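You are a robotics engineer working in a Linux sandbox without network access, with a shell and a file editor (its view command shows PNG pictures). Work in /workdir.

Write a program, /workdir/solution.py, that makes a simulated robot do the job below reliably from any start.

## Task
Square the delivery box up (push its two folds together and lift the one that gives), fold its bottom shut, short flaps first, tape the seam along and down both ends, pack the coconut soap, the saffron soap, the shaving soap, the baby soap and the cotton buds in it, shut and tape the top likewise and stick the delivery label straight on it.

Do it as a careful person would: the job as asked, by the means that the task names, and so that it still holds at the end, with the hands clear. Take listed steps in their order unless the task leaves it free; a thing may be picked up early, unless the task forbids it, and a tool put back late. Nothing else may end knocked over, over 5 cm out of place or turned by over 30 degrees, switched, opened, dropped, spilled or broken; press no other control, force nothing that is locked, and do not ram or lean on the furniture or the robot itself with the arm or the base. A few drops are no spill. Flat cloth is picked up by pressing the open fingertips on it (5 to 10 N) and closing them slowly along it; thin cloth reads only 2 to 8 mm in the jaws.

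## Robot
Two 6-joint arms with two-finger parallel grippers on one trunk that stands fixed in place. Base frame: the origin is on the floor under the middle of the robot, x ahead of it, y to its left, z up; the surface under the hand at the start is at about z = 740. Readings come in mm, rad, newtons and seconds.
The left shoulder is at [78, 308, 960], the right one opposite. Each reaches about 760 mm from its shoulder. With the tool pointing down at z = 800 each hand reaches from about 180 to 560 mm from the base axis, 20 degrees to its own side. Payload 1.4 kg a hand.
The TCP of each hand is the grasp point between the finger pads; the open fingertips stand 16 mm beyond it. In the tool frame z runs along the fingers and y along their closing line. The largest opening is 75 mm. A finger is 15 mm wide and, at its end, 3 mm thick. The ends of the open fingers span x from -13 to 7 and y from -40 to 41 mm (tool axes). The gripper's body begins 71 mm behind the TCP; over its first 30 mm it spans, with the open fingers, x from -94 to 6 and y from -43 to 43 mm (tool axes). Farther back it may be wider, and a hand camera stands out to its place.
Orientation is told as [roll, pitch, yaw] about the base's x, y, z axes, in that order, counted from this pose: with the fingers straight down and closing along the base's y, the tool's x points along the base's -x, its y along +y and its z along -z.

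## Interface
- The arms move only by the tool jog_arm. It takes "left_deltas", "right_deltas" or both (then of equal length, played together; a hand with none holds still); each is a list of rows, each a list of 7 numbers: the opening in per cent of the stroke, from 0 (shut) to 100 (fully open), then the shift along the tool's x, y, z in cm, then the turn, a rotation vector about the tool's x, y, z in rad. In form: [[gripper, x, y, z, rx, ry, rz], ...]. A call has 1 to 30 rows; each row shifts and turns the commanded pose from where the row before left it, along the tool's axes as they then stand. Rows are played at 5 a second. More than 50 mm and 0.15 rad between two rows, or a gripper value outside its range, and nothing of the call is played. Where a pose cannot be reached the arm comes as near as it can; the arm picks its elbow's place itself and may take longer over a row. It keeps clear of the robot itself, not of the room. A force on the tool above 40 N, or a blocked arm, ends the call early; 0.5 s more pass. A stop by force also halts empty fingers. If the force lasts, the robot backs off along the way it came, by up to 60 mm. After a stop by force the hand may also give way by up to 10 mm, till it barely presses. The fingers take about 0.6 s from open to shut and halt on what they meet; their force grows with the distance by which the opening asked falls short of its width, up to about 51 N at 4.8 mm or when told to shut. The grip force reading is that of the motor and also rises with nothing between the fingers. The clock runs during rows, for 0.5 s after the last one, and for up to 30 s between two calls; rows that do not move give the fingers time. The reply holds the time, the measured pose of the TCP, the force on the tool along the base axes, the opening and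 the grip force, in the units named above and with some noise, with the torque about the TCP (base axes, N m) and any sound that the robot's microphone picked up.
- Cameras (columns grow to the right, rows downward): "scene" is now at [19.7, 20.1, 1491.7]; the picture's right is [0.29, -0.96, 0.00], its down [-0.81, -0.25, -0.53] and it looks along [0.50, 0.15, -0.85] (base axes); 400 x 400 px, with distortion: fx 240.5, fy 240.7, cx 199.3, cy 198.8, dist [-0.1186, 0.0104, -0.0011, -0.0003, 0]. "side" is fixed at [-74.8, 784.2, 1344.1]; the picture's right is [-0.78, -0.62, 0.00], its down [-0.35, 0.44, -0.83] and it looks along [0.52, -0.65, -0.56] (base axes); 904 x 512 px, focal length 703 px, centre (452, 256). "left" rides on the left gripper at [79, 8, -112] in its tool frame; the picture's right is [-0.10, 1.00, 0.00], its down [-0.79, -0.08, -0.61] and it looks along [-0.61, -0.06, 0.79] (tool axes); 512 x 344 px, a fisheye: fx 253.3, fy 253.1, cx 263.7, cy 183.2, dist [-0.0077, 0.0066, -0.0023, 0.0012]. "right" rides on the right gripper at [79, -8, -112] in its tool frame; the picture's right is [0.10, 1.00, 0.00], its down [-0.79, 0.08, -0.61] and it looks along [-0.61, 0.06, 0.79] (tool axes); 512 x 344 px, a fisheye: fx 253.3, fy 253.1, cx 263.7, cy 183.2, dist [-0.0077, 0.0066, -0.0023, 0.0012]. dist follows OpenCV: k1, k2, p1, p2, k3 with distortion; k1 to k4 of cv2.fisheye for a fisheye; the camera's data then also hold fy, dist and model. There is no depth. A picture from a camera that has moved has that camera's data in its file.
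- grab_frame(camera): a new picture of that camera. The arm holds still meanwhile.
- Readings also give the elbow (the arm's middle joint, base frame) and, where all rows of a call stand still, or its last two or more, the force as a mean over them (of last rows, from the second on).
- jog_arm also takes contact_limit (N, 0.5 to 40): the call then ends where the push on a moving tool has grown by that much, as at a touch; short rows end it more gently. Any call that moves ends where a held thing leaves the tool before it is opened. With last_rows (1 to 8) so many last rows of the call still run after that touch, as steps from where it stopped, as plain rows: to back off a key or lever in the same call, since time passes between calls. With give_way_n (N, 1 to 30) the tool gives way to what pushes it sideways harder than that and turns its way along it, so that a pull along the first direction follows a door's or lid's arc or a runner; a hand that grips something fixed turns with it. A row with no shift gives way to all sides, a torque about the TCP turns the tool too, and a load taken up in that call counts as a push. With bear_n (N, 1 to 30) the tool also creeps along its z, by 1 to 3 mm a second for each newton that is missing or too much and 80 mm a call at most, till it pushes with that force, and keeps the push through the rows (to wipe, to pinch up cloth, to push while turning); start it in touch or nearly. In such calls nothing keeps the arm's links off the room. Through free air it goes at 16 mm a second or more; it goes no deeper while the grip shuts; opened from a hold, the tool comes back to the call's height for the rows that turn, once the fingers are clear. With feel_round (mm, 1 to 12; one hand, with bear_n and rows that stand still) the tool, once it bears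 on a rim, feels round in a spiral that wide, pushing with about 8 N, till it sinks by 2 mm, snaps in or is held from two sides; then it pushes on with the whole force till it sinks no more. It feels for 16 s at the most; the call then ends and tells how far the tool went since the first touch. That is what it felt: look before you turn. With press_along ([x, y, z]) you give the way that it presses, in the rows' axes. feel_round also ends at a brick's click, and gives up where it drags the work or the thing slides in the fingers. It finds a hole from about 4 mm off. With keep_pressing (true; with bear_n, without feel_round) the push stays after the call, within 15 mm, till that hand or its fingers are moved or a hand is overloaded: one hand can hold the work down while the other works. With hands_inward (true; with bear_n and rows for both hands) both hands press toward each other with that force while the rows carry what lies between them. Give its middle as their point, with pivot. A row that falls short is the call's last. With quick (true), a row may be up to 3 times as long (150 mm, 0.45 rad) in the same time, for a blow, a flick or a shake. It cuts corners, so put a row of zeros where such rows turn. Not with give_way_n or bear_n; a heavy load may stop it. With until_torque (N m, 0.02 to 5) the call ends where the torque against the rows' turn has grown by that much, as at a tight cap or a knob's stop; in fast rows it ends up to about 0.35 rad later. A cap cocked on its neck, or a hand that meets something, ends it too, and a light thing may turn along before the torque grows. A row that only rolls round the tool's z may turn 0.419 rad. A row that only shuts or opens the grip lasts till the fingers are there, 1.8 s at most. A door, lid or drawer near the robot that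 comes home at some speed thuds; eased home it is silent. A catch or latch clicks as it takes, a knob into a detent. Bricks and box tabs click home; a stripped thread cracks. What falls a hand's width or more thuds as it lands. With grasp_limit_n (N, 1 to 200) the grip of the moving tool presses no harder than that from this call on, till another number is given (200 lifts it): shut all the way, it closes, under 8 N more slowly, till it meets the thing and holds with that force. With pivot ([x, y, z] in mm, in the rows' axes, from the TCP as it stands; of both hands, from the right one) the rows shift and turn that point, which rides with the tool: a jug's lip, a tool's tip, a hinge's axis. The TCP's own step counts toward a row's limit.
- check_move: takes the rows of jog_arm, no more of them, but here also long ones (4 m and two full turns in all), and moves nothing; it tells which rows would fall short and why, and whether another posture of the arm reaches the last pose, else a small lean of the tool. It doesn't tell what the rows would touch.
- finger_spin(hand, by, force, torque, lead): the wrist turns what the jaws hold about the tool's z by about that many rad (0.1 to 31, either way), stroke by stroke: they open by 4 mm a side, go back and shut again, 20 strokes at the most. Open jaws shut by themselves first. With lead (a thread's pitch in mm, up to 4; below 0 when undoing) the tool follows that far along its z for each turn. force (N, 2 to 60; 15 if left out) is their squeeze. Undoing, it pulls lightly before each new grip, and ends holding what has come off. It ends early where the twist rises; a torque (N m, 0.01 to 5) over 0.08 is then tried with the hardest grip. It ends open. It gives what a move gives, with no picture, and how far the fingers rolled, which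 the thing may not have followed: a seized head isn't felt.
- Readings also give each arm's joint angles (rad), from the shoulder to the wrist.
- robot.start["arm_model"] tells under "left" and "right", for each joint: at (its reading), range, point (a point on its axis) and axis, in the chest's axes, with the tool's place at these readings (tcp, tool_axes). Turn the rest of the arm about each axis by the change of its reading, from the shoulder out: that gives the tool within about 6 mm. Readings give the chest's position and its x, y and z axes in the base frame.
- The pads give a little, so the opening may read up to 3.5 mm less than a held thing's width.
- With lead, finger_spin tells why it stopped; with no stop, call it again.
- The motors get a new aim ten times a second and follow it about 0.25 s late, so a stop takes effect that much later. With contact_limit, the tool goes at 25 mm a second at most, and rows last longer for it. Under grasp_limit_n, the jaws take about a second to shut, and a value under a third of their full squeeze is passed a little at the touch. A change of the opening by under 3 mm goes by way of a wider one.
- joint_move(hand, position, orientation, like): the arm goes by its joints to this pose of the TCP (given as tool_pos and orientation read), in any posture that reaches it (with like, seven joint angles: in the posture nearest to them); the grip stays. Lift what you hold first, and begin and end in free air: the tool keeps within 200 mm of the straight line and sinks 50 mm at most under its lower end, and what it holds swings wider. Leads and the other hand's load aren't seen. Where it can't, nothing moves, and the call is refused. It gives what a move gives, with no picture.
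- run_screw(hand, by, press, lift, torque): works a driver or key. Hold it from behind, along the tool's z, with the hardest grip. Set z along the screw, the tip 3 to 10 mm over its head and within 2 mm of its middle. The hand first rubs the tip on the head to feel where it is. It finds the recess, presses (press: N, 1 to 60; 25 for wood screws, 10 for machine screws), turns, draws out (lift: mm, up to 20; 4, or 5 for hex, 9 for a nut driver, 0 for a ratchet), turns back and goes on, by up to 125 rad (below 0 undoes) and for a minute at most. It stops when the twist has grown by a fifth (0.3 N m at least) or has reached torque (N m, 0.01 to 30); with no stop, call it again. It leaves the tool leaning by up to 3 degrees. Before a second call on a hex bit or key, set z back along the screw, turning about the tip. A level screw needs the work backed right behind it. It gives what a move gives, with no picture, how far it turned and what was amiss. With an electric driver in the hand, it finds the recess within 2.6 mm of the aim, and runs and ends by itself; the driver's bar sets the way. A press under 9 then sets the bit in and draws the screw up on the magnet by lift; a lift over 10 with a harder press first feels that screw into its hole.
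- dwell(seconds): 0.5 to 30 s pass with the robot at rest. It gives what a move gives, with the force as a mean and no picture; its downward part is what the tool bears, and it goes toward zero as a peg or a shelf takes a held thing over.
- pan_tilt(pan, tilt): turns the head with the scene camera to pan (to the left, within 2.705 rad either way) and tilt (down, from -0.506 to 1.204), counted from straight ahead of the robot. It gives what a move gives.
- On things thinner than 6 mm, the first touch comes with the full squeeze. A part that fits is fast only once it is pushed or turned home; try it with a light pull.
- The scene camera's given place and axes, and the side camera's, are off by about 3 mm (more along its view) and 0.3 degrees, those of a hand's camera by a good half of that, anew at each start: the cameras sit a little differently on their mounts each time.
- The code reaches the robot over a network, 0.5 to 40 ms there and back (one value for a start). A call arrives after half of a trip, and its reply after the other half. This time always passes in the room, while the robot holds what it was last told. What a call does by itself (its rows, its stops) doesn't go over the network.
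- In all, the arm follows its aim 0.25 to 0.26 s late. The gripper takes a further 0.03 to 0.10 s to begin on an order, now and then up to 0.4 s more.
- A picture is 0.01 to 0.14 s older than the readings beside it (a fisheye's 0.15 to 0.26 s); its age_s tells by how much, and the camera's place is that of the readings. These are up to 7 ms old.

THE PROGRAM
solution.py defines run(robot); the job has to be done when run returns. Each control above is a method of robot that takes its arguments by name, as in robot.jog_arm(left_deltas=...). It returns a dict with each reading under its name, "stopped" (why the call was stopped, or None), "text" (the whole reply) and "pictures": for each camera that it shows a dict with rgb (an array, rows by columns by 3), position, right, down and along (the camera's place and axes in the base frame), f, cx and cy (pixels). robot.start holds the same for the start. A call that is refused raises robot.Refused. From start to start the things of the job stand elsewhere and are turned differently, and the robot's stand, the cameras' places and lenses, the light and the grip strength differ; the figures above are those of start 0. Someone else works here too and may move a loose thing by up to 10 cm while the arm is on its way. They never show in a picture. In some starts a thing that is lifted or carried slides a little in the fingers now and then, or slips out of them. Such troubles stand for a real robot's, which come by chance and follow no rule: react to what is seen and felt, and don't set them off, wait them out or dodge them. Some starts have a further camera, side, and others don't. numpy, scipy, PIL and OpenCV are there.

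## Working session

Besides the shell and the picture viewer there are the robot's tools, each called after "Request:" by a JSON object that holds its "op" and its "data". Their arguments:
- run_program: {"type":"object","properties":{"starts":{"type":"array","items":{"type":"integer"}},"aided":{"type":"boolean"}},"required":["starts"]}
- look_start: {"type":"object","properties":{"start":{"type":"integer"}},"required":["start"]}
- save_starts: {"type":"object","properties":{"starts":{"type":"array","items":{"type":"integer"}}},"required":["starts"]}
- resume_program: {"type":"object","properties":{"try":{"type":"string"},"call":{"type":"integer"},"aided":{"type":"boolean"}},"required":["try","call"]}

Start 0 reads:
t: 0.0
left_tool_pos: [320.7, 437.6, 955.0]
left_orientation: [0.012, -0.01, 0.004]
left_wrist_force: [-0.6, 0.1, -0.4]
left_wrist_torque: [0.0, 0.0, 0.03]
left_finger_gap: 75.1
left_finger_force: 0.0
left_joint angles: [-0.422, 0.229, 0.0, 1.669, 1.232, 1.578, -0.417]
left_elbow: [133.0, 333.1, 1217.1]
right_tool_pos: [271.4, 18.4, 954.7]
right_orientation: [0.002, 0.002, 0.005]
right_wrist_force: [0.1, -0.3, 0.1]
right_wrist_torque: [0.01, 0.0, 0.02]
right_finger_gap: 75.1
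right_finger_force: 0.0
right_joint angles: [0.894, 0.543, 0.0, 1.234, 1.365, 1.569, 0.888]
right_elbow: [157.8, -178.0, 1186.0]
chest position: [0.1, 0.0, 960.0]
chest axes: [[1.0, 0.0, 0.0], [0.0, 1.0, 0.0], [0.0, 0.0, 1.0]]
head pan, tilt: [0.298, 1.016]
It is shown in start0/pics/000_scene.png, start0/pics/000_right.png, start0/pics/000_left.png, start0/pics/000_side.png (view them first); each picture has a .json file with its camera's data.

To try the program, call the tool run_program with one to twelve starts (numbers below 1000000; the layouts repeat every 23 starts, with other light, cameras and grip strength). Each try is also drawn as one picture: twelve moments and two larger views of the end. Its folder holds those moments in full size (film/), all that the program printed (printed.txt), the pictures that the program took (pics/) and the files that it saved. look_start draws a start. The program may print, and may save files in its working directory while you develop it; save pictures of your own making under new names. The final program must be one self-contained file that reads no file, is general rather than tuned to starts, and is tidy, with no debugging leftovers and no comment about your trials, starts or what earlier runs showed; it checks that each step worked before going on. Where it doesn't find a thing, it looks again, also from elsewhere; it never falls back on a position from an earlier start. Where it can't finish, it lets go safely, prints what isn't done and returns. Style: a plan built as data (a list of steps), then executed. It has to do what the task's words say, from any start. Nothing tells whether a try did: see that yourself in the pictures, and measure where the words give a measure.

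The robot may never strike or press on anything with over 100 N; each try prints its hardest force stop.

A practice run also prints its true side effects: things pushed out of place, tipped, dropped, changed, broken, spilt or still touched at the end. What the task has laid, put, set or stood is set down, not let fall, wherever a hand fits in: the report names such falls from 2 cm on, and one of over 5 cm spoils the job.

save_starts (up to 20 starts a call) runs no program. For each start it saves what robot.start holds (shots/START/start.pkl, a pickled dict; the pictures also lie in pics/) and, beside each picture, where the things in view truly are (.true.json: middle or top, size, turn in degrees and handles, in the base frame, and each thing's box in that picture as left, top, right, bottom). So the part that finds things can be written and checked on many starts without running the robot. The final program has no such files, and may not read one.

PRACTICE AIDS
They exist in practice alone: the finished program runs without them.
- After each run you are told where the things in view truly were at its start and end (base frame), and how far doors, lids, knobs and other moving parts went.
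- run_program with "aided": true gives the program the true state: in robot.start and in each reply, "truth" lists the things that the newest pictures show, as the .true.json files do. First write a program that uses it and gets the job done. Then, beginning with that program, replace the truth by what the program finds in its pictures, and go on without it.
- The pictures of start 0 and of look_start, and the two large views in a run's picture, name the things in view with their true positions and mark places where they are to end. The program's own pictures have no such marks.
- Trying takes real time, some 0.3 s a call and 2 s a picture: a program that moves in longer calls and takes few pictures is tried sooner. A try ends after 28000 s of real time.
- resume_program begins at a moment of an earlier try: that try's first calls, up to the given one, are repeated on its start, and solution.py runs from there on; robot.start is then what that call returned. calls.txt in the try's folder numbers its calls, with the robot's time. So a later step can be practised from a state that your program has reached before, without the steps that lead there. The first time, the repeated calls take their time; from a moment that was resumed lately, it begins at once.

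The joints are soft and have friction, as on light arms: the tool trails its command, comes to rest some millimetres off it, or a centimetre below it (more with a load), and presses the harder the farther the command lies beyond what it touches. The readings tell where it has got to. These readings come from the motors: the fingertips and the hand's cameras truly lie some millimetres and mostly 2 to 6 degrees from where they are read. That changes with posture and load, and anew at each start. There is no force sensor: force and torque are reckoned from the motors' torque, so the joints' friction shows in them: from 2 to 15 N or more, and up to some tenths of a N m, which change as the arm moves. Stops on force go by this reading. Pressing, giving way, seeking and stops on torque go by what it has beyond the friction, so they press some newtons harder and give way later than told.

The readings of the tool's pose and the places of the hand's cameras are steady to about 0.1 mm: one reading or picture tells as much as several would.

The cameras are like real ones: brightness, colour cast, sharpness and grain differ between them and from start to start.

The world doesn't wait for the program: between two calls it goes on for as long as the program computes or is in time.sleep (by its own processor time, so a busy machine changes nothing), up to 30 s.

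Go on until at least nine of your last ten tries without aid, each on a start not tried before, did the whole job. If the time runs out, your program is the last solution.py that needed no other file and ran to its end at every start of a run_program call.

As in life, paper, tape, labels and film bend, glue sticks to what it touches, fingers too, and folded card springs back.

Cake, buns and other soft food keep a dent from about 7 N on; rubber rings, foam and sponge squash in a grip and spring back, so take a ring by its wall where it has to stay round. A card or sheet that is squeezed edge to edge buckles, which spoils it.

```bash
cd /workdir; ls -laR . | head -50; nproc; free -g; python3 -V; cat start0/pics/*.json
```

```text
.:
total 16
drwxr-xr-x  4 agent agent 4096 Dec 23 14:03 .
drwxr-xr-x 22 root  root  4096 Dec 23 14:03 ..
drwxr-xr-x  2 agent agent 4096 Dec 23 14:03 pics
drwxr-xr-x  3 agent agent 4096 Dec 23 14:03 start0

./pics:
total 8
drwxr-xr-x 2 agent agent 4096 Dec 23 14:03 .
drwxr-xr-x 4 agent agent 4096 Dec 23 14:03 ..

./start0:
total 12
drwxr-xr-x 3 agent agent 4096 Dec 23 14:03 .
drwxr-xr-x 4 agent agent 4096 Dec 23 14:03 ..
drwxr-xr-x 2 agent agent 4096 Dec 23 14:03 pics

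./start0/pics:
total 1504
drwxr-xr-x 2 agent agent   4096 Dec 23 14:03 .
drwxr-xr-x 3 agent agent   4096 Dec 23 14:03 ..
-rw-r--r-- 1 agent agent    272 Jan  1  1970 000_left.json
-rw-r--r-- 1 agent agent 245026 Jan  1  1970 000_left.png
-rw-r--r-- 1 agent agent    270 Jan  1  1970 000_right.json
-rw-r--r-- 1 agent agent 289884 Jan  1  1970 000_right.png
-rw-r--r-- 1 agent agent    274 Jan  1  1970 000_scene.json
-rw-r--r-- 1 agent agent 234248 Jan  1  1970 000_scene.png
-rw-r--r-- 1 agent agent    194 Jan  1  1970 000_side.json
-rw-r--r-- 1 agent agent 740331 Jan  1  1970 000_side.png
2
               total        used        free      shared  buff/cache   available
Mem:               3           0           3           0           0           3
Swap:              0           0           0
Python 3.13.15
{"position": [240.1, 444.3, 1066.6], "right": [0.0943, 0.9954, 0.0128], "down": [0.7809, -0.082, 0.6193], "along": [0.6175, -0.0484, -0.7851], "f": 253.3, "cx": 263.7, "cy": 183.2, "fy": 253.1, "dist": [-0.0077, 0.0066, -0.0023, 0.0012], "model": "fisheye", "age_s": 0.25}{"position": [193.3, 9.7, 1068.4], "right": [-0.1014, 0.9949, 0.0023], "down": [0.7874, 0.0789, 0.6114], "along": [0.608, 0.0638, -0.7913], "f": 253.3, "cx": 263.7, "cy": 183.2, "fy": 253.1, "dist": [-0.0077, 0.0066, -0.0023, 0.0012], "model": "fisheye", "age_s": 0.202}{"position": [19.7, 20.1, 1491.7], "right": [0.2936, -0.9559, 0.0], "down": [-0.8124, -0.2496, -0.5269], "along": [0.5037, 0.1547, -0.8499], "f": 240.5, "cx": 199.3, "cy": 198.8, "fy": 240.7, "dist": [-0.1186, 0.0104, -0.0011, -0.0003, 0], "model": "radial", "age_s": 0.133}{"position": [-74.8, 784.2, 1344.1], "right": [-0.783, -0.622, 0.0], "down": [-0.3479, 0.4379, -0.829], "along": [0.5157, -0.6491, -0.5593], "f": 703.4, "cx": 452.0, "cy":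 256.0, "age_s": 0.123}
```

View /workdir/start0/pics/000_scene.png

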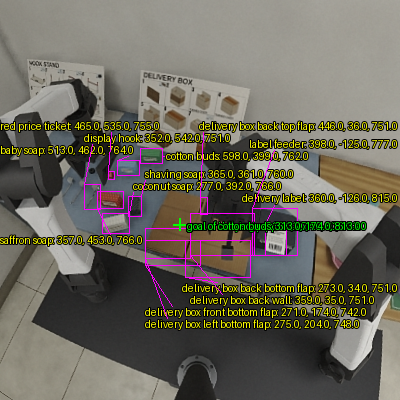

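View /workdir/start0/pics/000_side.png

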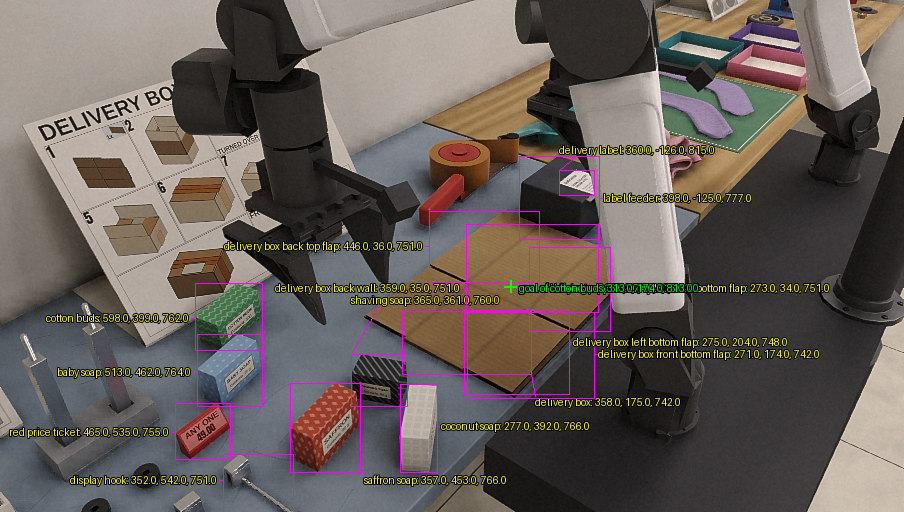

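View /workdir/start0/pics/000_left.png

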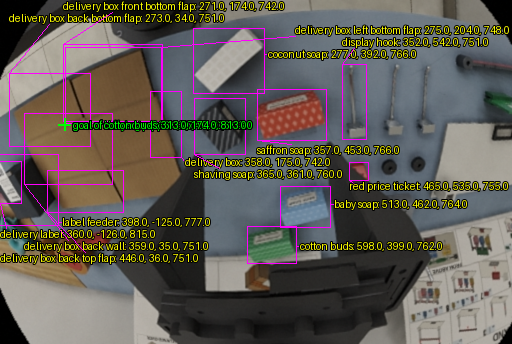

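View /workdir/start0/pics/000_right.png

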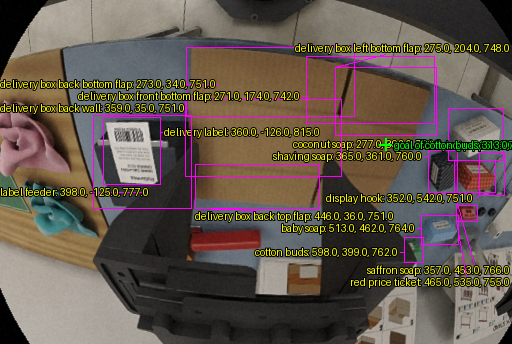

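Request:
{"op": "save_starts", "data": {"starts": [0,1,2,3,4,5,6,7,8,9,10,11]}}

```text
shots/0: start.pkl, pics/000_scene.true.json, pics/000_right.true.json, pics/000_left.true.json, pics/000_side.true.json
shots/1: start.pkl, pics/000_scene.true.json, pics/000_right.true.json, pics/000_left.true.json, pics/000_side.true.json
shots/2: start.pkl, pics/000_scene.true.json, pics/000_right.true.json, pics/000_left.true.json, pics/000_side.true.json
shots/3: start.pkl, pics/000_scene.true.json, pics/000_right.true.json, pics/000_left.true.json, pics/000_side.true.json
shots/4: start.pkl, pics/000_scene.true.json, pics/000_right.true.json, pics/000_left.true.json, pics/000_side.true.json
shots/5: start.pkl, pics/000_scene.true.json, pics/000_right.true.json, pics/000_left.true.json, pics/000_side.true.json
shots/6: start.pkl, pics/000_scene.true.json, pics/000_right.true.json, pics/000_left.true.json, pics/000_side.true.json
shots/7: start.pkl, pics/000_scene.true.json, pics/000_right.true.json, pics/000_left.true.json, pics/000_side.true.json
shots/8: start.pkl, pics/000_scene.true.json, pics/000_right.true.json, pics/000_left.true.json, pics/000_side.true.json
shots/9: start.pkl, pics/000_scene.true.json, pics/000_right.true.json, pics/000_left.true.json, pics/000_side.true.json
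shots/10: start.pkl, pics/000_scene.true.json, pics/000_right.true.json, pics/000_left.true.json, pics/000_side.true.json
shots/11: start.pkl, pics/000_scene.true.json, pics/000_right.true.json, pics/000_left.true.json, pics/000_side.true.json
```

```bash
cd /workdir; ls -R shots/0; cat shots/0/pics/000_side.true.json; echo; python3 -c "
import pickle
s=pickle.load(open('shots/0/start.pkl','rb'))
for k,v in s.items():
    if k!='pictures': print(k,v)
for k,v in s['pictures'].items(): print(k,{a:(b if a!='rgb' else b.shape) for a,b in v.items()})
"; pip list 2>/dev/null
```

```text
shots/0:
pics
start.pkl

shots/0/pics:
000_left.json
000_left.png
000_left.true.json
000_right.json
000_right.png
000_right.true.json
000_scene.json
000_scene.png
000_scene.true.json
000_side.json
000_side.png
000_side.true.json
{"time_s": 0.0, "things": [{"name": "delivery box", "centre": [358.0, 175.0, 742.0], "size": [200.0, 101.0, 4.0], "yaw": -89.0, "tilt": 0, "foot_top_z": [740.0, 743.0], "box": [402, 311, 531, 374]}, {"name": "coconut soap", "centre": [277.0, 392.0, 766.0], "size": [76.0, 30.0, 52.0], "yaw": -56.0, "tilt": 0, "foot_top_z": [740.0, 792.0], "box": [400, 384, 437, 472]}, {"name": "delivery box inside", "top": [313.0, 174.0, 813.0], "size": [188.0, 128.0], "yaw": -89.0}, {"name": "saffron soap", "centre": [357.0, 453.0, 766.0], "size": [76.0, 30.0, 52.0], "yaw": -81.0, "tilt": 0, "foot_top_z": [740.0, 792.0], "box": [290, 383, 360, 472]}, {"name": "shaving soap", "centre": [365.0, 361.0, 760.0], "size": [56.0, 34.0, 40.0], "yaw": 25.0, "tilt": 0, "foot_top_z": [740.0, 780.0], "box": [351, 354, 407, 406]}, {"name": "baby soap", "centre": [513.0, 462.0, 764.0], "size": [70.0, 28.0, 48.0], "yaw": 101.0, "tilt": 0, "foot_top_z": [740.0, 788.0], "box": [197, 334, 262, 406]}, {"name":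 "cotton buds", "centre": [598.0, 399.0, 762.0], "size": [80.0, 36.0, 44.0], "yaw": 103.0, "tilt": 0, "foot_top_z": [740.0, 784.0], "box": [195, 283, 262, 350]}, {"name": "delivery label", "centre": [360.0, -126.0, 815.0], "size": [58.0, 90.0, 0.0], "yaw": -88.0, "tilt": 0, "foot_top_z": [814.0, 816.0], "box": [559, 170, 594, 195]}, {"name": "delivery box back bottom flap", "centre": [273.0, 34.0, 751.0], "handles": [[246.0, 1.0, 751.0]], "moves": "turns", "axis": [0.01, -1.0, 0.0], "pivot": [309.0, 34.0, 751.0], "now": 0.0, "shut_open": [90.0, 0.0], "box": [529, 247, 610, 331]}, {"name": "delivery box back wall", "centre": [359.0, 35.0, 751.0], "moves": "turns", "axis": [-1.0, -0.01, 0.0], "pivot": [361.0, -65.0, 749.0], "now": 178.0, "shut_open": [90.0, 0.0], "box": [466, 224, 598, 312]}, {"name": "display hook", "centre": [352.0, 542.0, 751.0], "size": [22.0, 99.0, 24.0], "yaw": -87.0, "tilt": 0, "foot_top_z": [739.0, 763.0], "box": [223, 454, 293, 512]}, {"name": "delivery box front bottom flap", "centre": [271.0, 174.0, 742.0], "handles": [[244.0, 206.0, 742.0]], "moves": "turns", "axis": [-0.01, 1.0, 0.0], "pivot": [307.0, 174.0, 742.0], "now": 0.0, "shut_open": [90.0, 0.0], "box": [467, 312, 594, 398]}, {"name": "label feeder", "centre": [398.0, -125.0, 777.0], "size": [120.0, 118.0, 75.0], "yaw": -88.0, "tilt": 0, "foot_top_z": [740.0, 815.0], "box": [519, 156, 599, 239]}, {"name": "delivery box back top flap", "centre": [446.0, 36.0, 751.0], "handles": [[473.0, 36.0, 751.0]], "moves": "turns", "axis": [-0.01, 1.0, 0.0], "pivot": [410.0, 36.0, 751.0], "now": 0.0, "shut_open": [90.0, 0.0], "box": [429, 211, 539, 282]}, {"name": "red price ticket", "centre": [465.0, 535.0, 755.0], "size": [54.0, 16.0, 31.0], "yaw": -87.0, "tilt": 0, "foot_top_z": [740.0, 771.0], "box":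 [175, 403, 230, 459]}, {"name": "delivery box left bottom flap", "centre": [275.0, 204.0, 748.0], "handles": [[248.0, 181.0, 749.0]], "moves": "turns", "axis": [0.01, -1.0, 0.03], "pivot": [310.0, 204.0, 748.0], "now": 0.0, "shut_open": [90.0, 0.0], "box": [464, 310, 569, 394]}]}
stopped None
text t: 0.0
left_tool_pos: [320.7, 437.6, 955.0]
left_orientation: [0.012, -0.01, 0.004]
left_wrist_force: [-0.6, 0.1, -0.4]
left_wrist_torque: [0.0, 0.0, 0.03]
left_finger_gap: 75.1
left_finger_force: 0.0
left_joint angles: [-0.422, 0.229, 0.0, 1.669, 1.232, 1.578, -0.417]
left_elbow: [133.0, 333.1, 1217.1]
right_tool_pos: [271.4, 18.4, 954.7]
right_orientation: [0.002, 0.002, 0.005]
right_wrist_force: [0.1, -0.3, 0.1]
right_wrist_torque: [0.01, 0.0, 0.02]
right_finger_gap: 75.1
right_finger_force: 0.0
right_joint angles: [0.894, 0.543, 0.0, 1.234, 1.365, 1.569, 0.888]
right_elbow: [157.8, -178.0, 1186.0]
chest position: [0.1, 0.0, 960.0]
chest axes: [[1.0, 0.0, 0.0], [0.0, 1.0, 0.0], [0.0, 0.0, 1.0]]
head pan, tilt: [0.298, 1.016]
t 0.0
left_tool_pos [320.7, 437.6, 955.0]
left_orientation [0.012, -0.01, 0.004]
left_wrist_force [-0.6, 0.1, -0.4]
left_wrist_torque [0.0, 0.0, 0.03]
left_finger_gap 75.1
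left_finger_force 0.0
left_joint angles [-0.422, 0.229, 0.0, 1.669, 1.232, 1.578, -0.417]
left_elbow [133.0, 333.1, 1217.1]
right_tool_pos [271.4, 18.4, 954.7]
right_orientation [0.002, 0.002, 0.005]
right_wrist_force [0.1, -0.3, 0.1]
right_wrist_torque [0.01, 0.0, 0.02]
right_finger_gap 75.1
right_finger_force 0.0
right_joint angles [0.894, 0.543, 0.0, 1.234, 1.365, 1.569, 0.888]
right_elbow [157.8, -178.0, 1186.0]
chest position [0.1, 0.0, 960.0]
chest axes [[1.0, 0.0, 0.0], [0.0, 1.0, 0.0], [0.0, 0.0, 1.0]]
head pan, tilt [0.298, 1.016]
arm_model {'left': {'at': [-0.42167, 0.22794, 0.0, 1.66801, 1.23133, 1.57725, -0.41801], 'range': [[-2.58309, 3.01942], [-1.53589, 2.05949], [0.0, 0.0], [0.03491, 3.05433], [-1.53589, 1.53589], [0.03491, 3.10669], [-2.05949, 2.05949]], 'point': [[60.0, 300.0, -40.9], [78.3, 308.2, 0.0], [78.3, 308.2, 0.0], [132.7, 332.6, 257.2], [362.0, 435.4, 235.8], [399.0, 452.0, 162.3], [363.3, 436.3, 126.5]], 'axis': [[0.0, 0.0, -1.0], [-0.4092, 0.9124, 0.0], [0.0, 0.0, 0.0], [-0.4092, 0.9124, 0.0], [-0.4092, 0.9124, 0.0], [0.9123, 0.4092, 0.0143], [-0.0104, -0.0117, 0.9999]], 'slides': [False, False, False, False, False, False, False], 'tcp': [320.7, 437.7, -5.0], 'tool_axes': [[-0.9999, -0.0037, -0.0105], [-0.0038, 0.9999, 0.0117], [0.0104, 0.0117, -0.9999]]}, 'right': {'at': [0.89378, 0.5421, 0.0, 1.2343, 1.36432, 1.56835, 0.8889], 'range': [[-2.58309, 3.01942], [-1.53589, 2.05949], [0.0, 0.0], [0.03491, 3.05433], [-1.53589, 1.53589], [0.03491, 3.10669], [-2.05949, 2.05949]], 'point': [[60.0, -300.0, -40.9], [72.5, -284.4, 0.0], [72.5, -284.4, 0.0], [157.8, -178.2, 226.2], [315.8, 18.2, 234.9], [340.6, 49.1, 160.9], [315.8, 18.3, 125.6]], 'axis': [[0.0, 0.0, 1.0], [-0.7794, 0.6265, 0.0], [0.0, 0.0, 0.0], [-0.7794, 0.6265, 0.0], [-0.7794, 0.6265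, 0.0], [-0.6265, -0.7794, -0.0009], [-0.0013, 0.0022, -1.0]], 'slides': [False, False, False, False, False, False, False], 'tcp': [271.6, 18.4, -5.4], 'tool_axes': [[-1.0, -0.0048, 0.0013], [-0.0048, 1.0, 0.0022], [-0.0013, 0.0022, -1.0]]}}
scene {'position': array([  19.7,   20.1, 1491.7]), 'right': array([ 0.2936, -0.9559,  0.    ]), 'down': array([-0.8124, -0.2496, -0.5269]), 'along': array([ 0.5037,  0.1547, -0.8499]), 'f': 240.5, 'cx': 199.3, 'cy': 198.8, 'fy': 240.7, 'dist': array([-0.1186,  0.0104, -0.0011, -0.0003,  0.    ]), 'model': 'radial', 'age_s': 0.133, 'rgb': (400, 400, 3)}
right {'position': array([ 193.3,    9.7, 1068.4]), 'right': array([-0.1014,  0.9949,  0.0023]), 'down': array([0.7874, 0.0789, 0.6114]), 'along': array([ 0.608 ,  0.0638, -0.7913]), 'f': 253.3, 'cx': 263.7, 'cy': 183.2, 'fy': 253.1, 'dist': array([-0.0077,  0.0066, -0.0023,  0.0012]), 'model': 'fisheye', 'age_s': 0.202, 'rgb': (344, 512, 3)}
left {'position': array([ 240.1,  444.3, 1066.6]), 'right': array([0.0943, 0.9954, 0.0128]), 'down': array([ 0.7809, -0.082 ,  0.6193]), 'along': array([ 0.6175, -0.0484, -0.7851]), 'f': 253.3, 'cx': 263.7, 'cy': 183.2, 'fy': 253.1, 'dist': array([-0.0077,  0.0066, -0.0023,  0.0012]), 'model': 'fisheye', 'age_s': 0.25, 'rgb': (344, 512, 3)}
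side {'position': array([ -74.8,  784.2, 1344.1]), 'right': array([-0.783, -0.622,  0.   ]), 'down': array([-0.3479,  0.4379, -0.829 ]), 'along': array([ 0.5157, -0.6491, -0.5593]), 'f': 703.4, 'cx': 452.0, 'cy': 256.0, 'age_s': 0.123, 'rgb': (512, 904, 3)}
```

View /workdir/shots/0/pics/000_side.png

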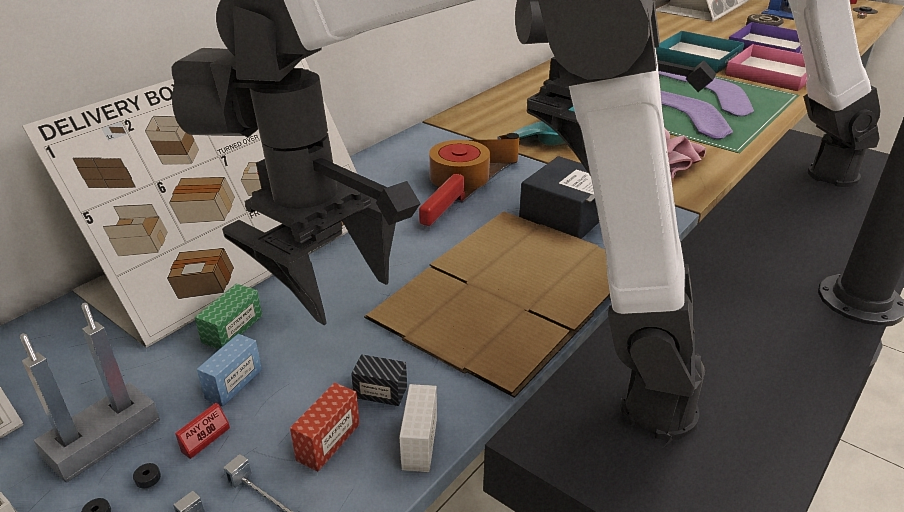

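Request:
{"op": "save_starts", "data": {"starts": [12,13,14,15,16,17,18,19,20,21,22,23,24,25]}}

```text
shots/12: start.pkl, pics/000_scene.true.json, pics/000_right.true.json, pics/000_left.true.json, pics/000_side.true.json
shots/13: start.pkl, pics/000_scene.true.json, pics/000_right.true.json, pics/000_left.true.json, pics/000_side.true.json
shots/14: start.pkl, pics/000_scene.true.json, pics/000_right.true.json, pics/000_left.true.json, pics/000_side.true.json
shots/15: start.pkl, pics/000_scene.true.json, pics/000_right.true.json, pics/000_left.true.json, pics/000_side.true.json
shots/16: start.pkl, pics/000_scene.true.json, pics/000_right.true.json, pics/000_left.true.json, pics/000_side.true.json
shots/17: start.pkl, pics/000_scene.true.json, pics/000_right.true.json, pics/000_left.true.json, pics/000_side.true.json
shots/18: start.pkl, pics/000_scene.true.json, pics/000_right.true.json, pics/000_left.true.json, pics/000_side.true.json
shots/19: start.pkl, pics/000_scene.true.json, pics/000_right.true.json, pics/000_left.true.json, pics/000_side.true.json
shots/20: start.pkl, pics/000_scene.true.json, pics/000_right.true.json, pics/000_left.true.json, pics/000_side.true.json
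shots/21: start.pkl, pics/000_scene.true.json, pics/000_right.true.json, pics/000_left.true.json, pics/000_side.true.json
shots/22: start.pkl, pics/000_scene.true.json, pics/000_right.true.json, pics/000_left.true.json, pics/000_side.true.json
shots/23: start.pkl, pics/000_scene.true.json, pics/000_right.true.json, pics/000_left.true.json, pics/000_side.true.json
shots/24: start.pkl, pics/000_scene.true.json, pics/000_right.true.json, pics/000_left.true.json, pics/000_side.true.json
shots/25: start.pkl, pics/000_scene.true.json, pics/000_right.true.json, pics/000_left.true.json, pics/000_side.true.json
```

```bash
cd /workdir; cat > dev/mont.py <<'E'
import sys,cv2,numpy as np
def mont(files,out,cols,scale=1.0,labels=None):
    ims=[cv2.imread(f) if isinstance(f,str) else f for f in files]
    ims=[cv2.resize(i,None,fx=scale,fy=scale,interpolation=cv2.INTER_AREA if scale<1 else cv2.INTER_CUBIC) for i in ims]
    h=max(i.shape[0] for i in ims);w=max(i.shape[1] for i in ims)
    rows=(len(ims)+cols-1)//cols
    M=np.zeros((rows*h,cols*w,3),np.uint8)
    for k,i in enumerate(ims):
        i=i.copy()
        l=labels[k] if labels else (files[k][-28:] if isinstance(files[k],str) else str(k))
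        cv2.putText(i,l,(4,14),0,0.45,(0,0,0),3);cv2.putText(i,l,(4,14),0,0.45,(0,255,255),1)
        M[k//cols*h:k//cols*h+i.shape[0],k%cols*w:k%cols*w+i.shape[1]]=i
    cv2.imwrite(out,M)
if __name__=='__main__':
    mont(sys.argv[4:],sys.argv[1],int(sys.argv[2]),float(sys.argv[3]))
E
python3 dev/mont.py view/a.jpg 3 0.7 shots/{1,2,3,4,5,6,7,8,9,10,11,12}/pics/000_side.png; python3 dev/mont.py view/b.jpg 3 0.7 shots/{13,14,15,16,17,18,19,20,21,22,23,24}/pics/000_side.png
```

```text
(no output)
```

View /workdir/view/a.jpg

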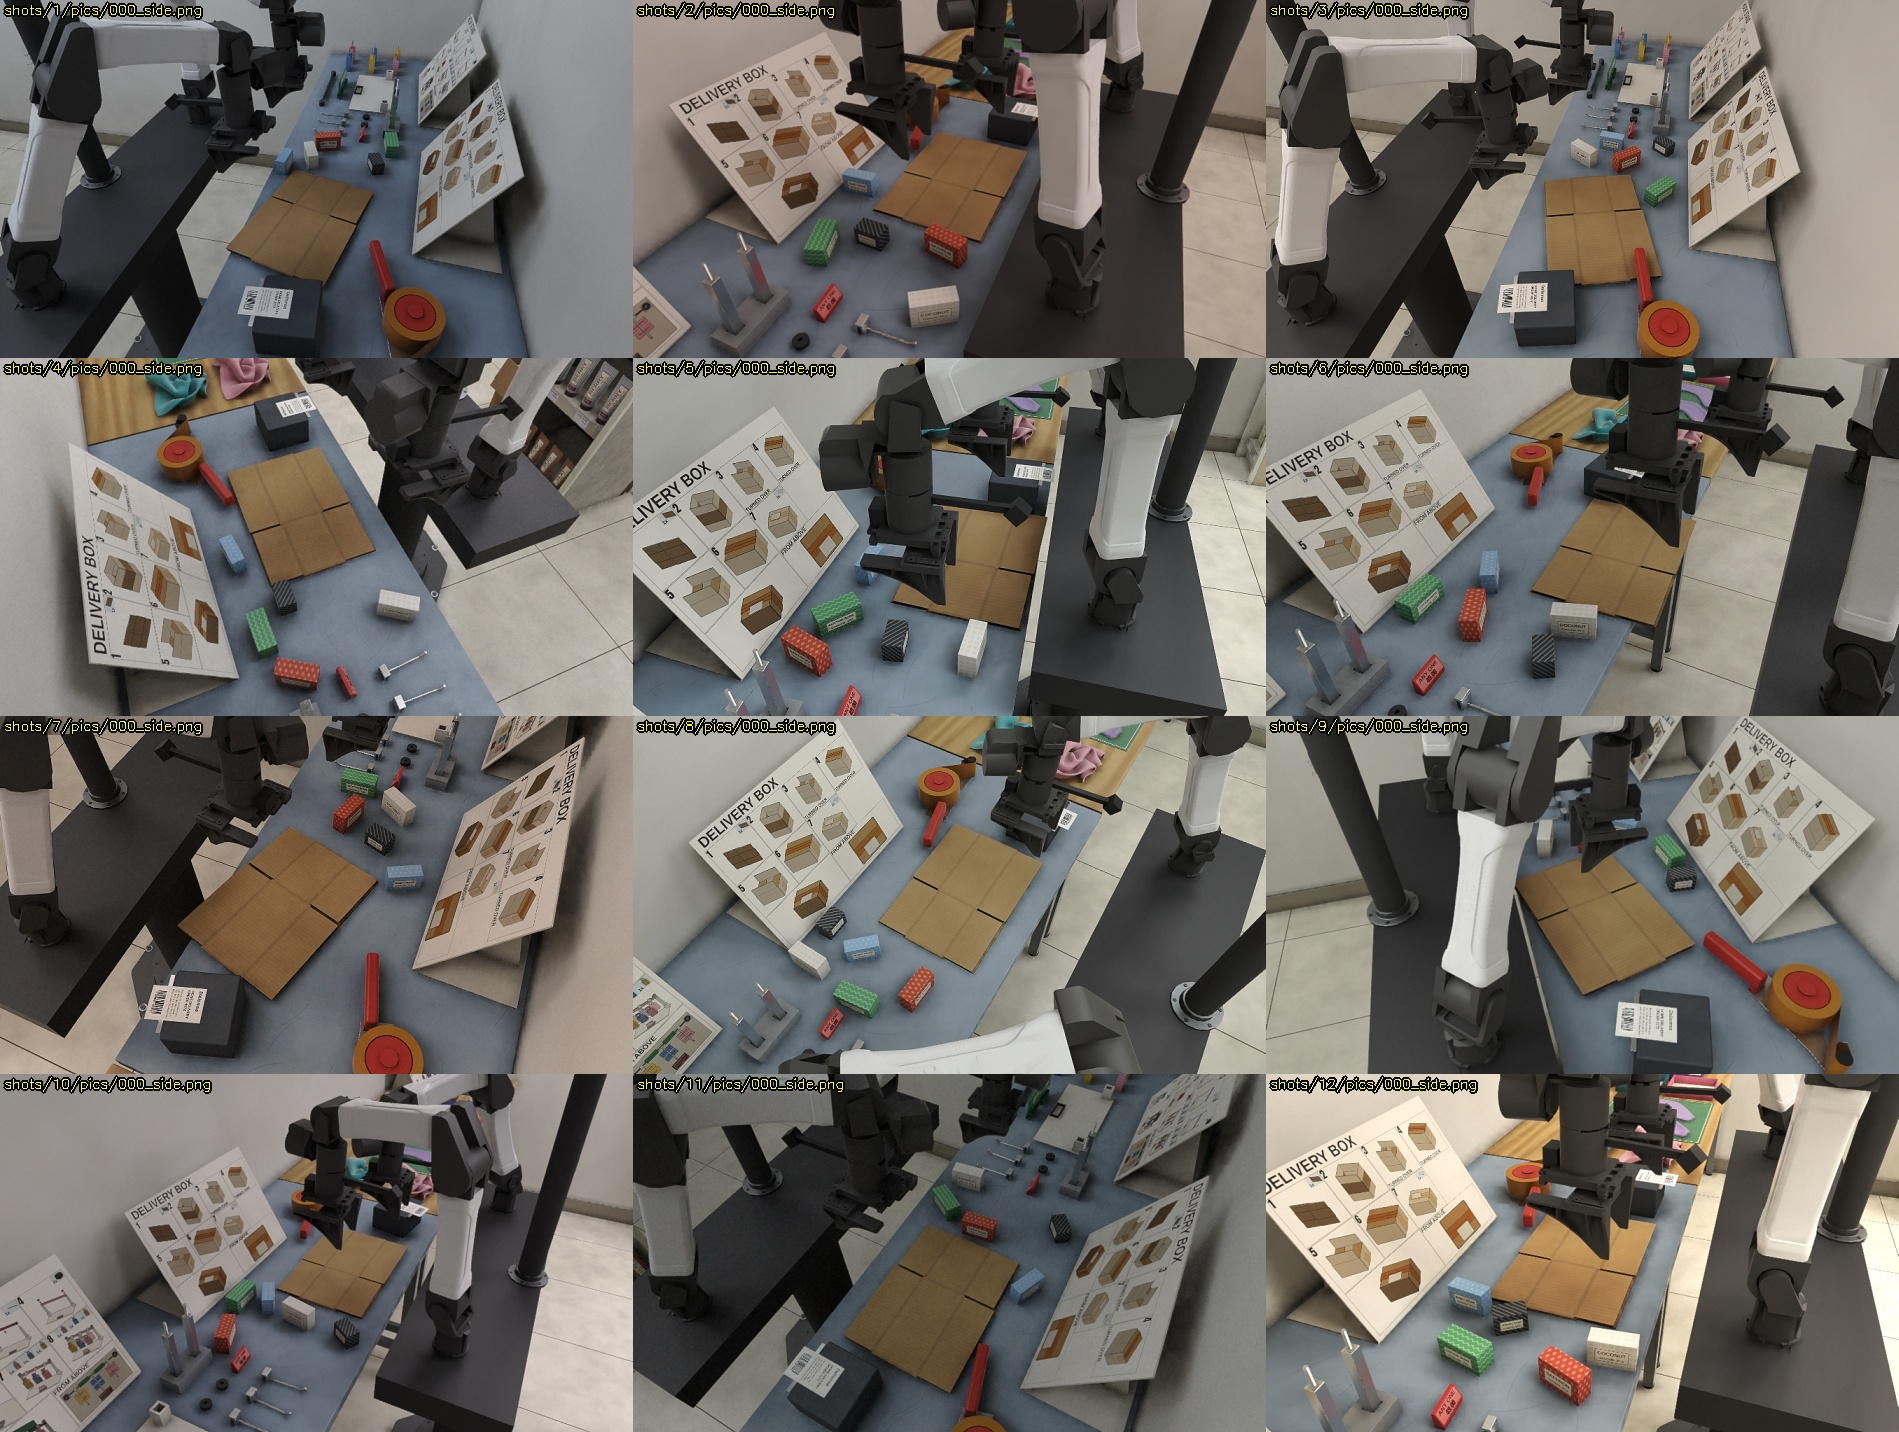

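View /workdir/view/b.jpg

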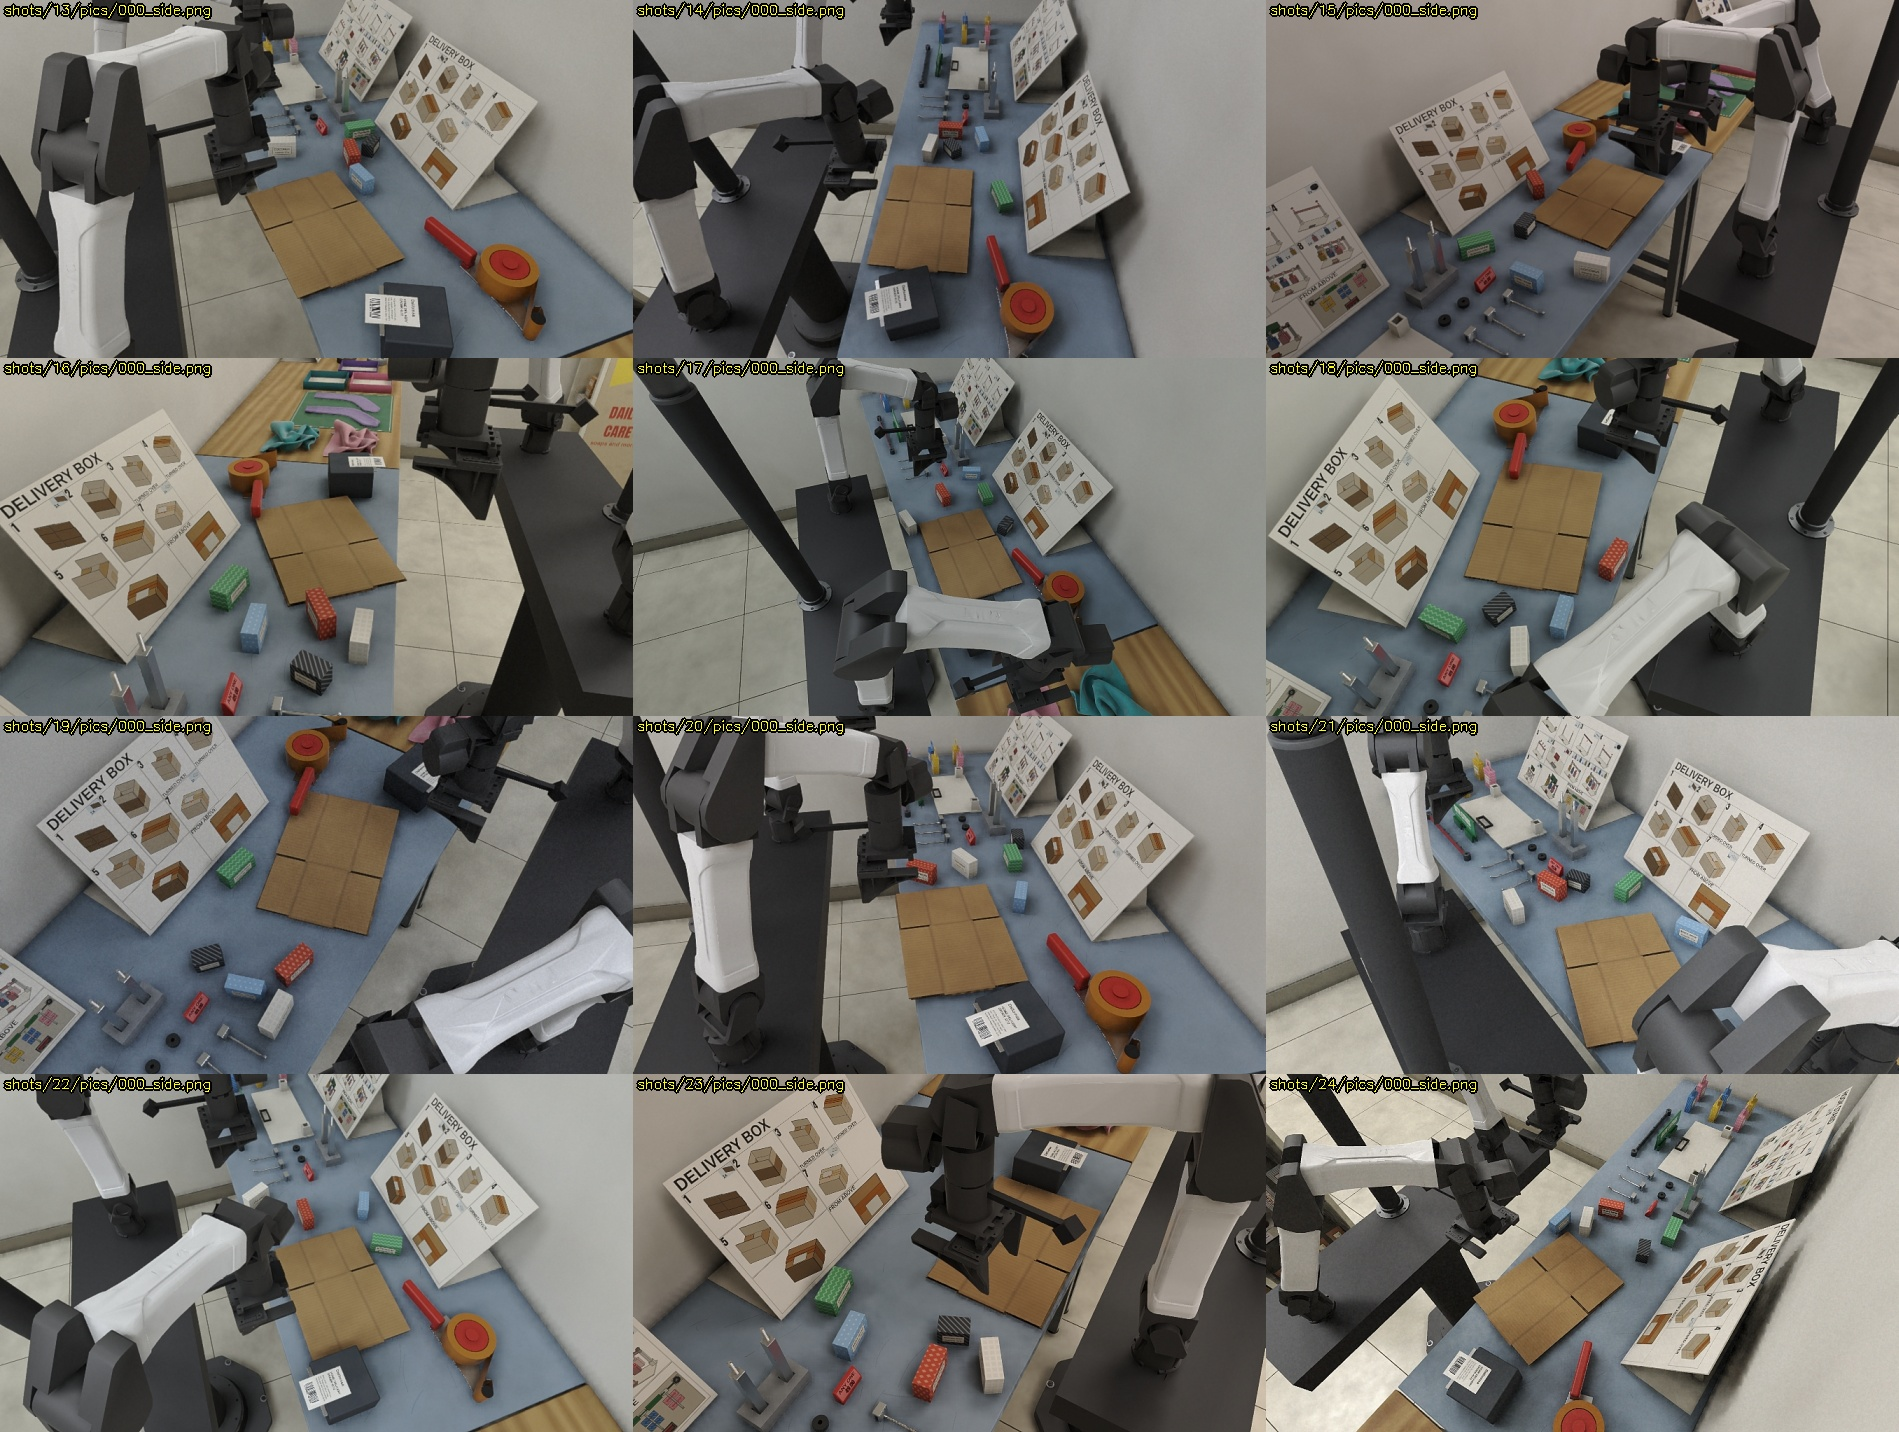

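```bash
cd /workdir; python3 - <<'E'
import cv2,sys
sys.path.insert(0,'dev')
from mont import mont
from truth import truth
a=cv2.imread('shots/23/pics/000_side.png')[20:360,20:400]
cv2.imwrite('view/a.jpg',cv2.resize(a,None,fx=3,fy=3,interpolation=cv2.INTER_CUBIC))
L=[]
for s,(x,y) in {13:(700,400),20:(500,410),22:(650,380),9:(760,400),4:(280,140),8:(445,110)}.items():
    a=cv2.imread(f'shots/{s}/pics/000_side.png')
    if s==20:x=670
    y=min(max(y,110),400)
    L.append(a[y-110:y+110,x-130:x+130])
mont(L,'view/b.jpg',3,2.4)
names=set()
for s in range(26):
    t=truth(s); names|=set(t)
    f=lambda n:(f"{t[n].get('centre',t[n].get('top'))[0]:.0f},{t[n].get('centre',t[n].get('top'))[1]:.0f},{t[n].get('yaw'):.0f}" if n in t else '-').ljust(14)
    print(s,*[f(n) for n in ['delivery box inside','label feeder','tape gun','coconut soap','saffron soap','shaving soap','baby soap','cotton buds']])
print(names)
for s in range(26):
    for n,t in truth(s).items():
        if 'tape' in n: print(s,t)
E
```

```text
0 313,174,-89    398,-125,-88   -              277,392,-56    357,453,-81    365,361,25     513,462,101    598,399,103   
1 399,158,-103   -              -              384,319,113    418,403,-161   573,329,111    315,277,85     610,434,-81   
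2 315,50,-90     301,-285,-90   -              253,331,-146   289,202,-11    432,225,-2     539,99,-176    503,281,-71   
3 414,140,-72    427,-172,-75   -              397,326,149    521,324,-137   620,418,144    467,402,-5     623,218,-128  
4 365,200,-90    351,-135,-90   -              316,441,145    543,493,148    514,339,90     582,207,98     578,395,-89   
5 262,166,-93    -              -              260,342,88     519,413,-18    389,353,97     497,189,84     505,324,47    
6 420,87,-86     -              -              461,246,20     621,308,115    473,329,120    661,202,-60    734,313,89    
7 334,41,-106    -              -              497,286,-32    403,223,-107   488,185,162    566,103,-153   390,327,-175  
8 415,0,-90      -              -              634,256,179    412,195,-93    657,160,-90    559,177,44     502,272,7     
9 268,54,-78     -              -              274,240,-108   363,229,80     527,27,174     465,234,142    535,114,97    
10 357,88,-91     346,-264,-101  -              417,260,170    532,393,111    291,264,147    511,242,-62    576,264,-91   
11 365,50,-90     -              -              311,319,-172   409,184,7      577,275,127    569,87,66      303,217,-33   
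12 365,150,-90    351,-185,-90   -              274,317,-174   327,389,160    458,298,34     546,274,-6     491,387,168   
13 424,124,-84    -              -              473,356,163    639,263,-99    709,292,-136   624,160,101    710,372,177   
14 383,111,-92    -              -              414,269,80     472,354,178    482,278,126    572,323,-74    629,98,109    
15 465,200,-90    451,-135,-90   -              381,387,-164   682,191,144    601,343,98     486,488,4      653,465,56    
16 473,67,-63     508,-245,-80   -              437,301,-92    511,260,119    506,381,157    615,310,-88    688,216,-103  
17 365,150,-90    351,-185,-90   -              256,247,-77    413,339,-84    573,131,-145   557,419,158    565,296,86    
18 444,170,-80    -              -              405,412,115    305,161,-100   481,344,-115   358,320,-85    569,410,-6    
19 470,158,-73    463,-180,-102  -              429,468,-85    455,369,79     608,447,49     507,457,-159   686,249,-96   
20 393,61,-90     -              -              514,236,-64    394,216,-34    698,341,79     621,70,67      652,242,-93   
21 379,177,-112   373,-191,-99   -              290,397,-101   409,412,-76    479,397,-64    584,90,-70     571,302,-162  
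22 460,97,-90     421,-208,-89   -              384,378,27     499,268,88     411,297,-120   669,244,-116   674,98,150    
23 313,174,-89    398,-125,-88   -              277,392,-56    357,453,-81    365,361,25     513,462,101    598,399,103   
24 399,158,-103   459,-204,-84   -              384,319,113    418,403,-161   573,329,111    315,277,85     610,434,-81   
25 315,50,-90     -              -              253,331,-146   289,202,-11    432,225,-2     539,99,-176    503,281,-71   
{'delivery box right top flap', 'pink face cloth', 'baby soap', 'saffron soap', 'cotton buds', 'delivery box front bottom flap', 'delivery box right wall', 'delivery box back bottom flap', 'delivery label', 'delivery box left top flap', 'label feeder', 'display hook', 'delivery box back wall', 'red price ticket', 'delivery box left wall', 'delivery box front top flap', 'delivery box', 'shaving soap', 'teal face cloth', 'thumb nut', 'header sign', 'delivery box right bottom flap', 'coconut soap', 'delivery box left bottom flap', 'delivery box inside', 'delivery box back top flap', 'cross bar'}
```

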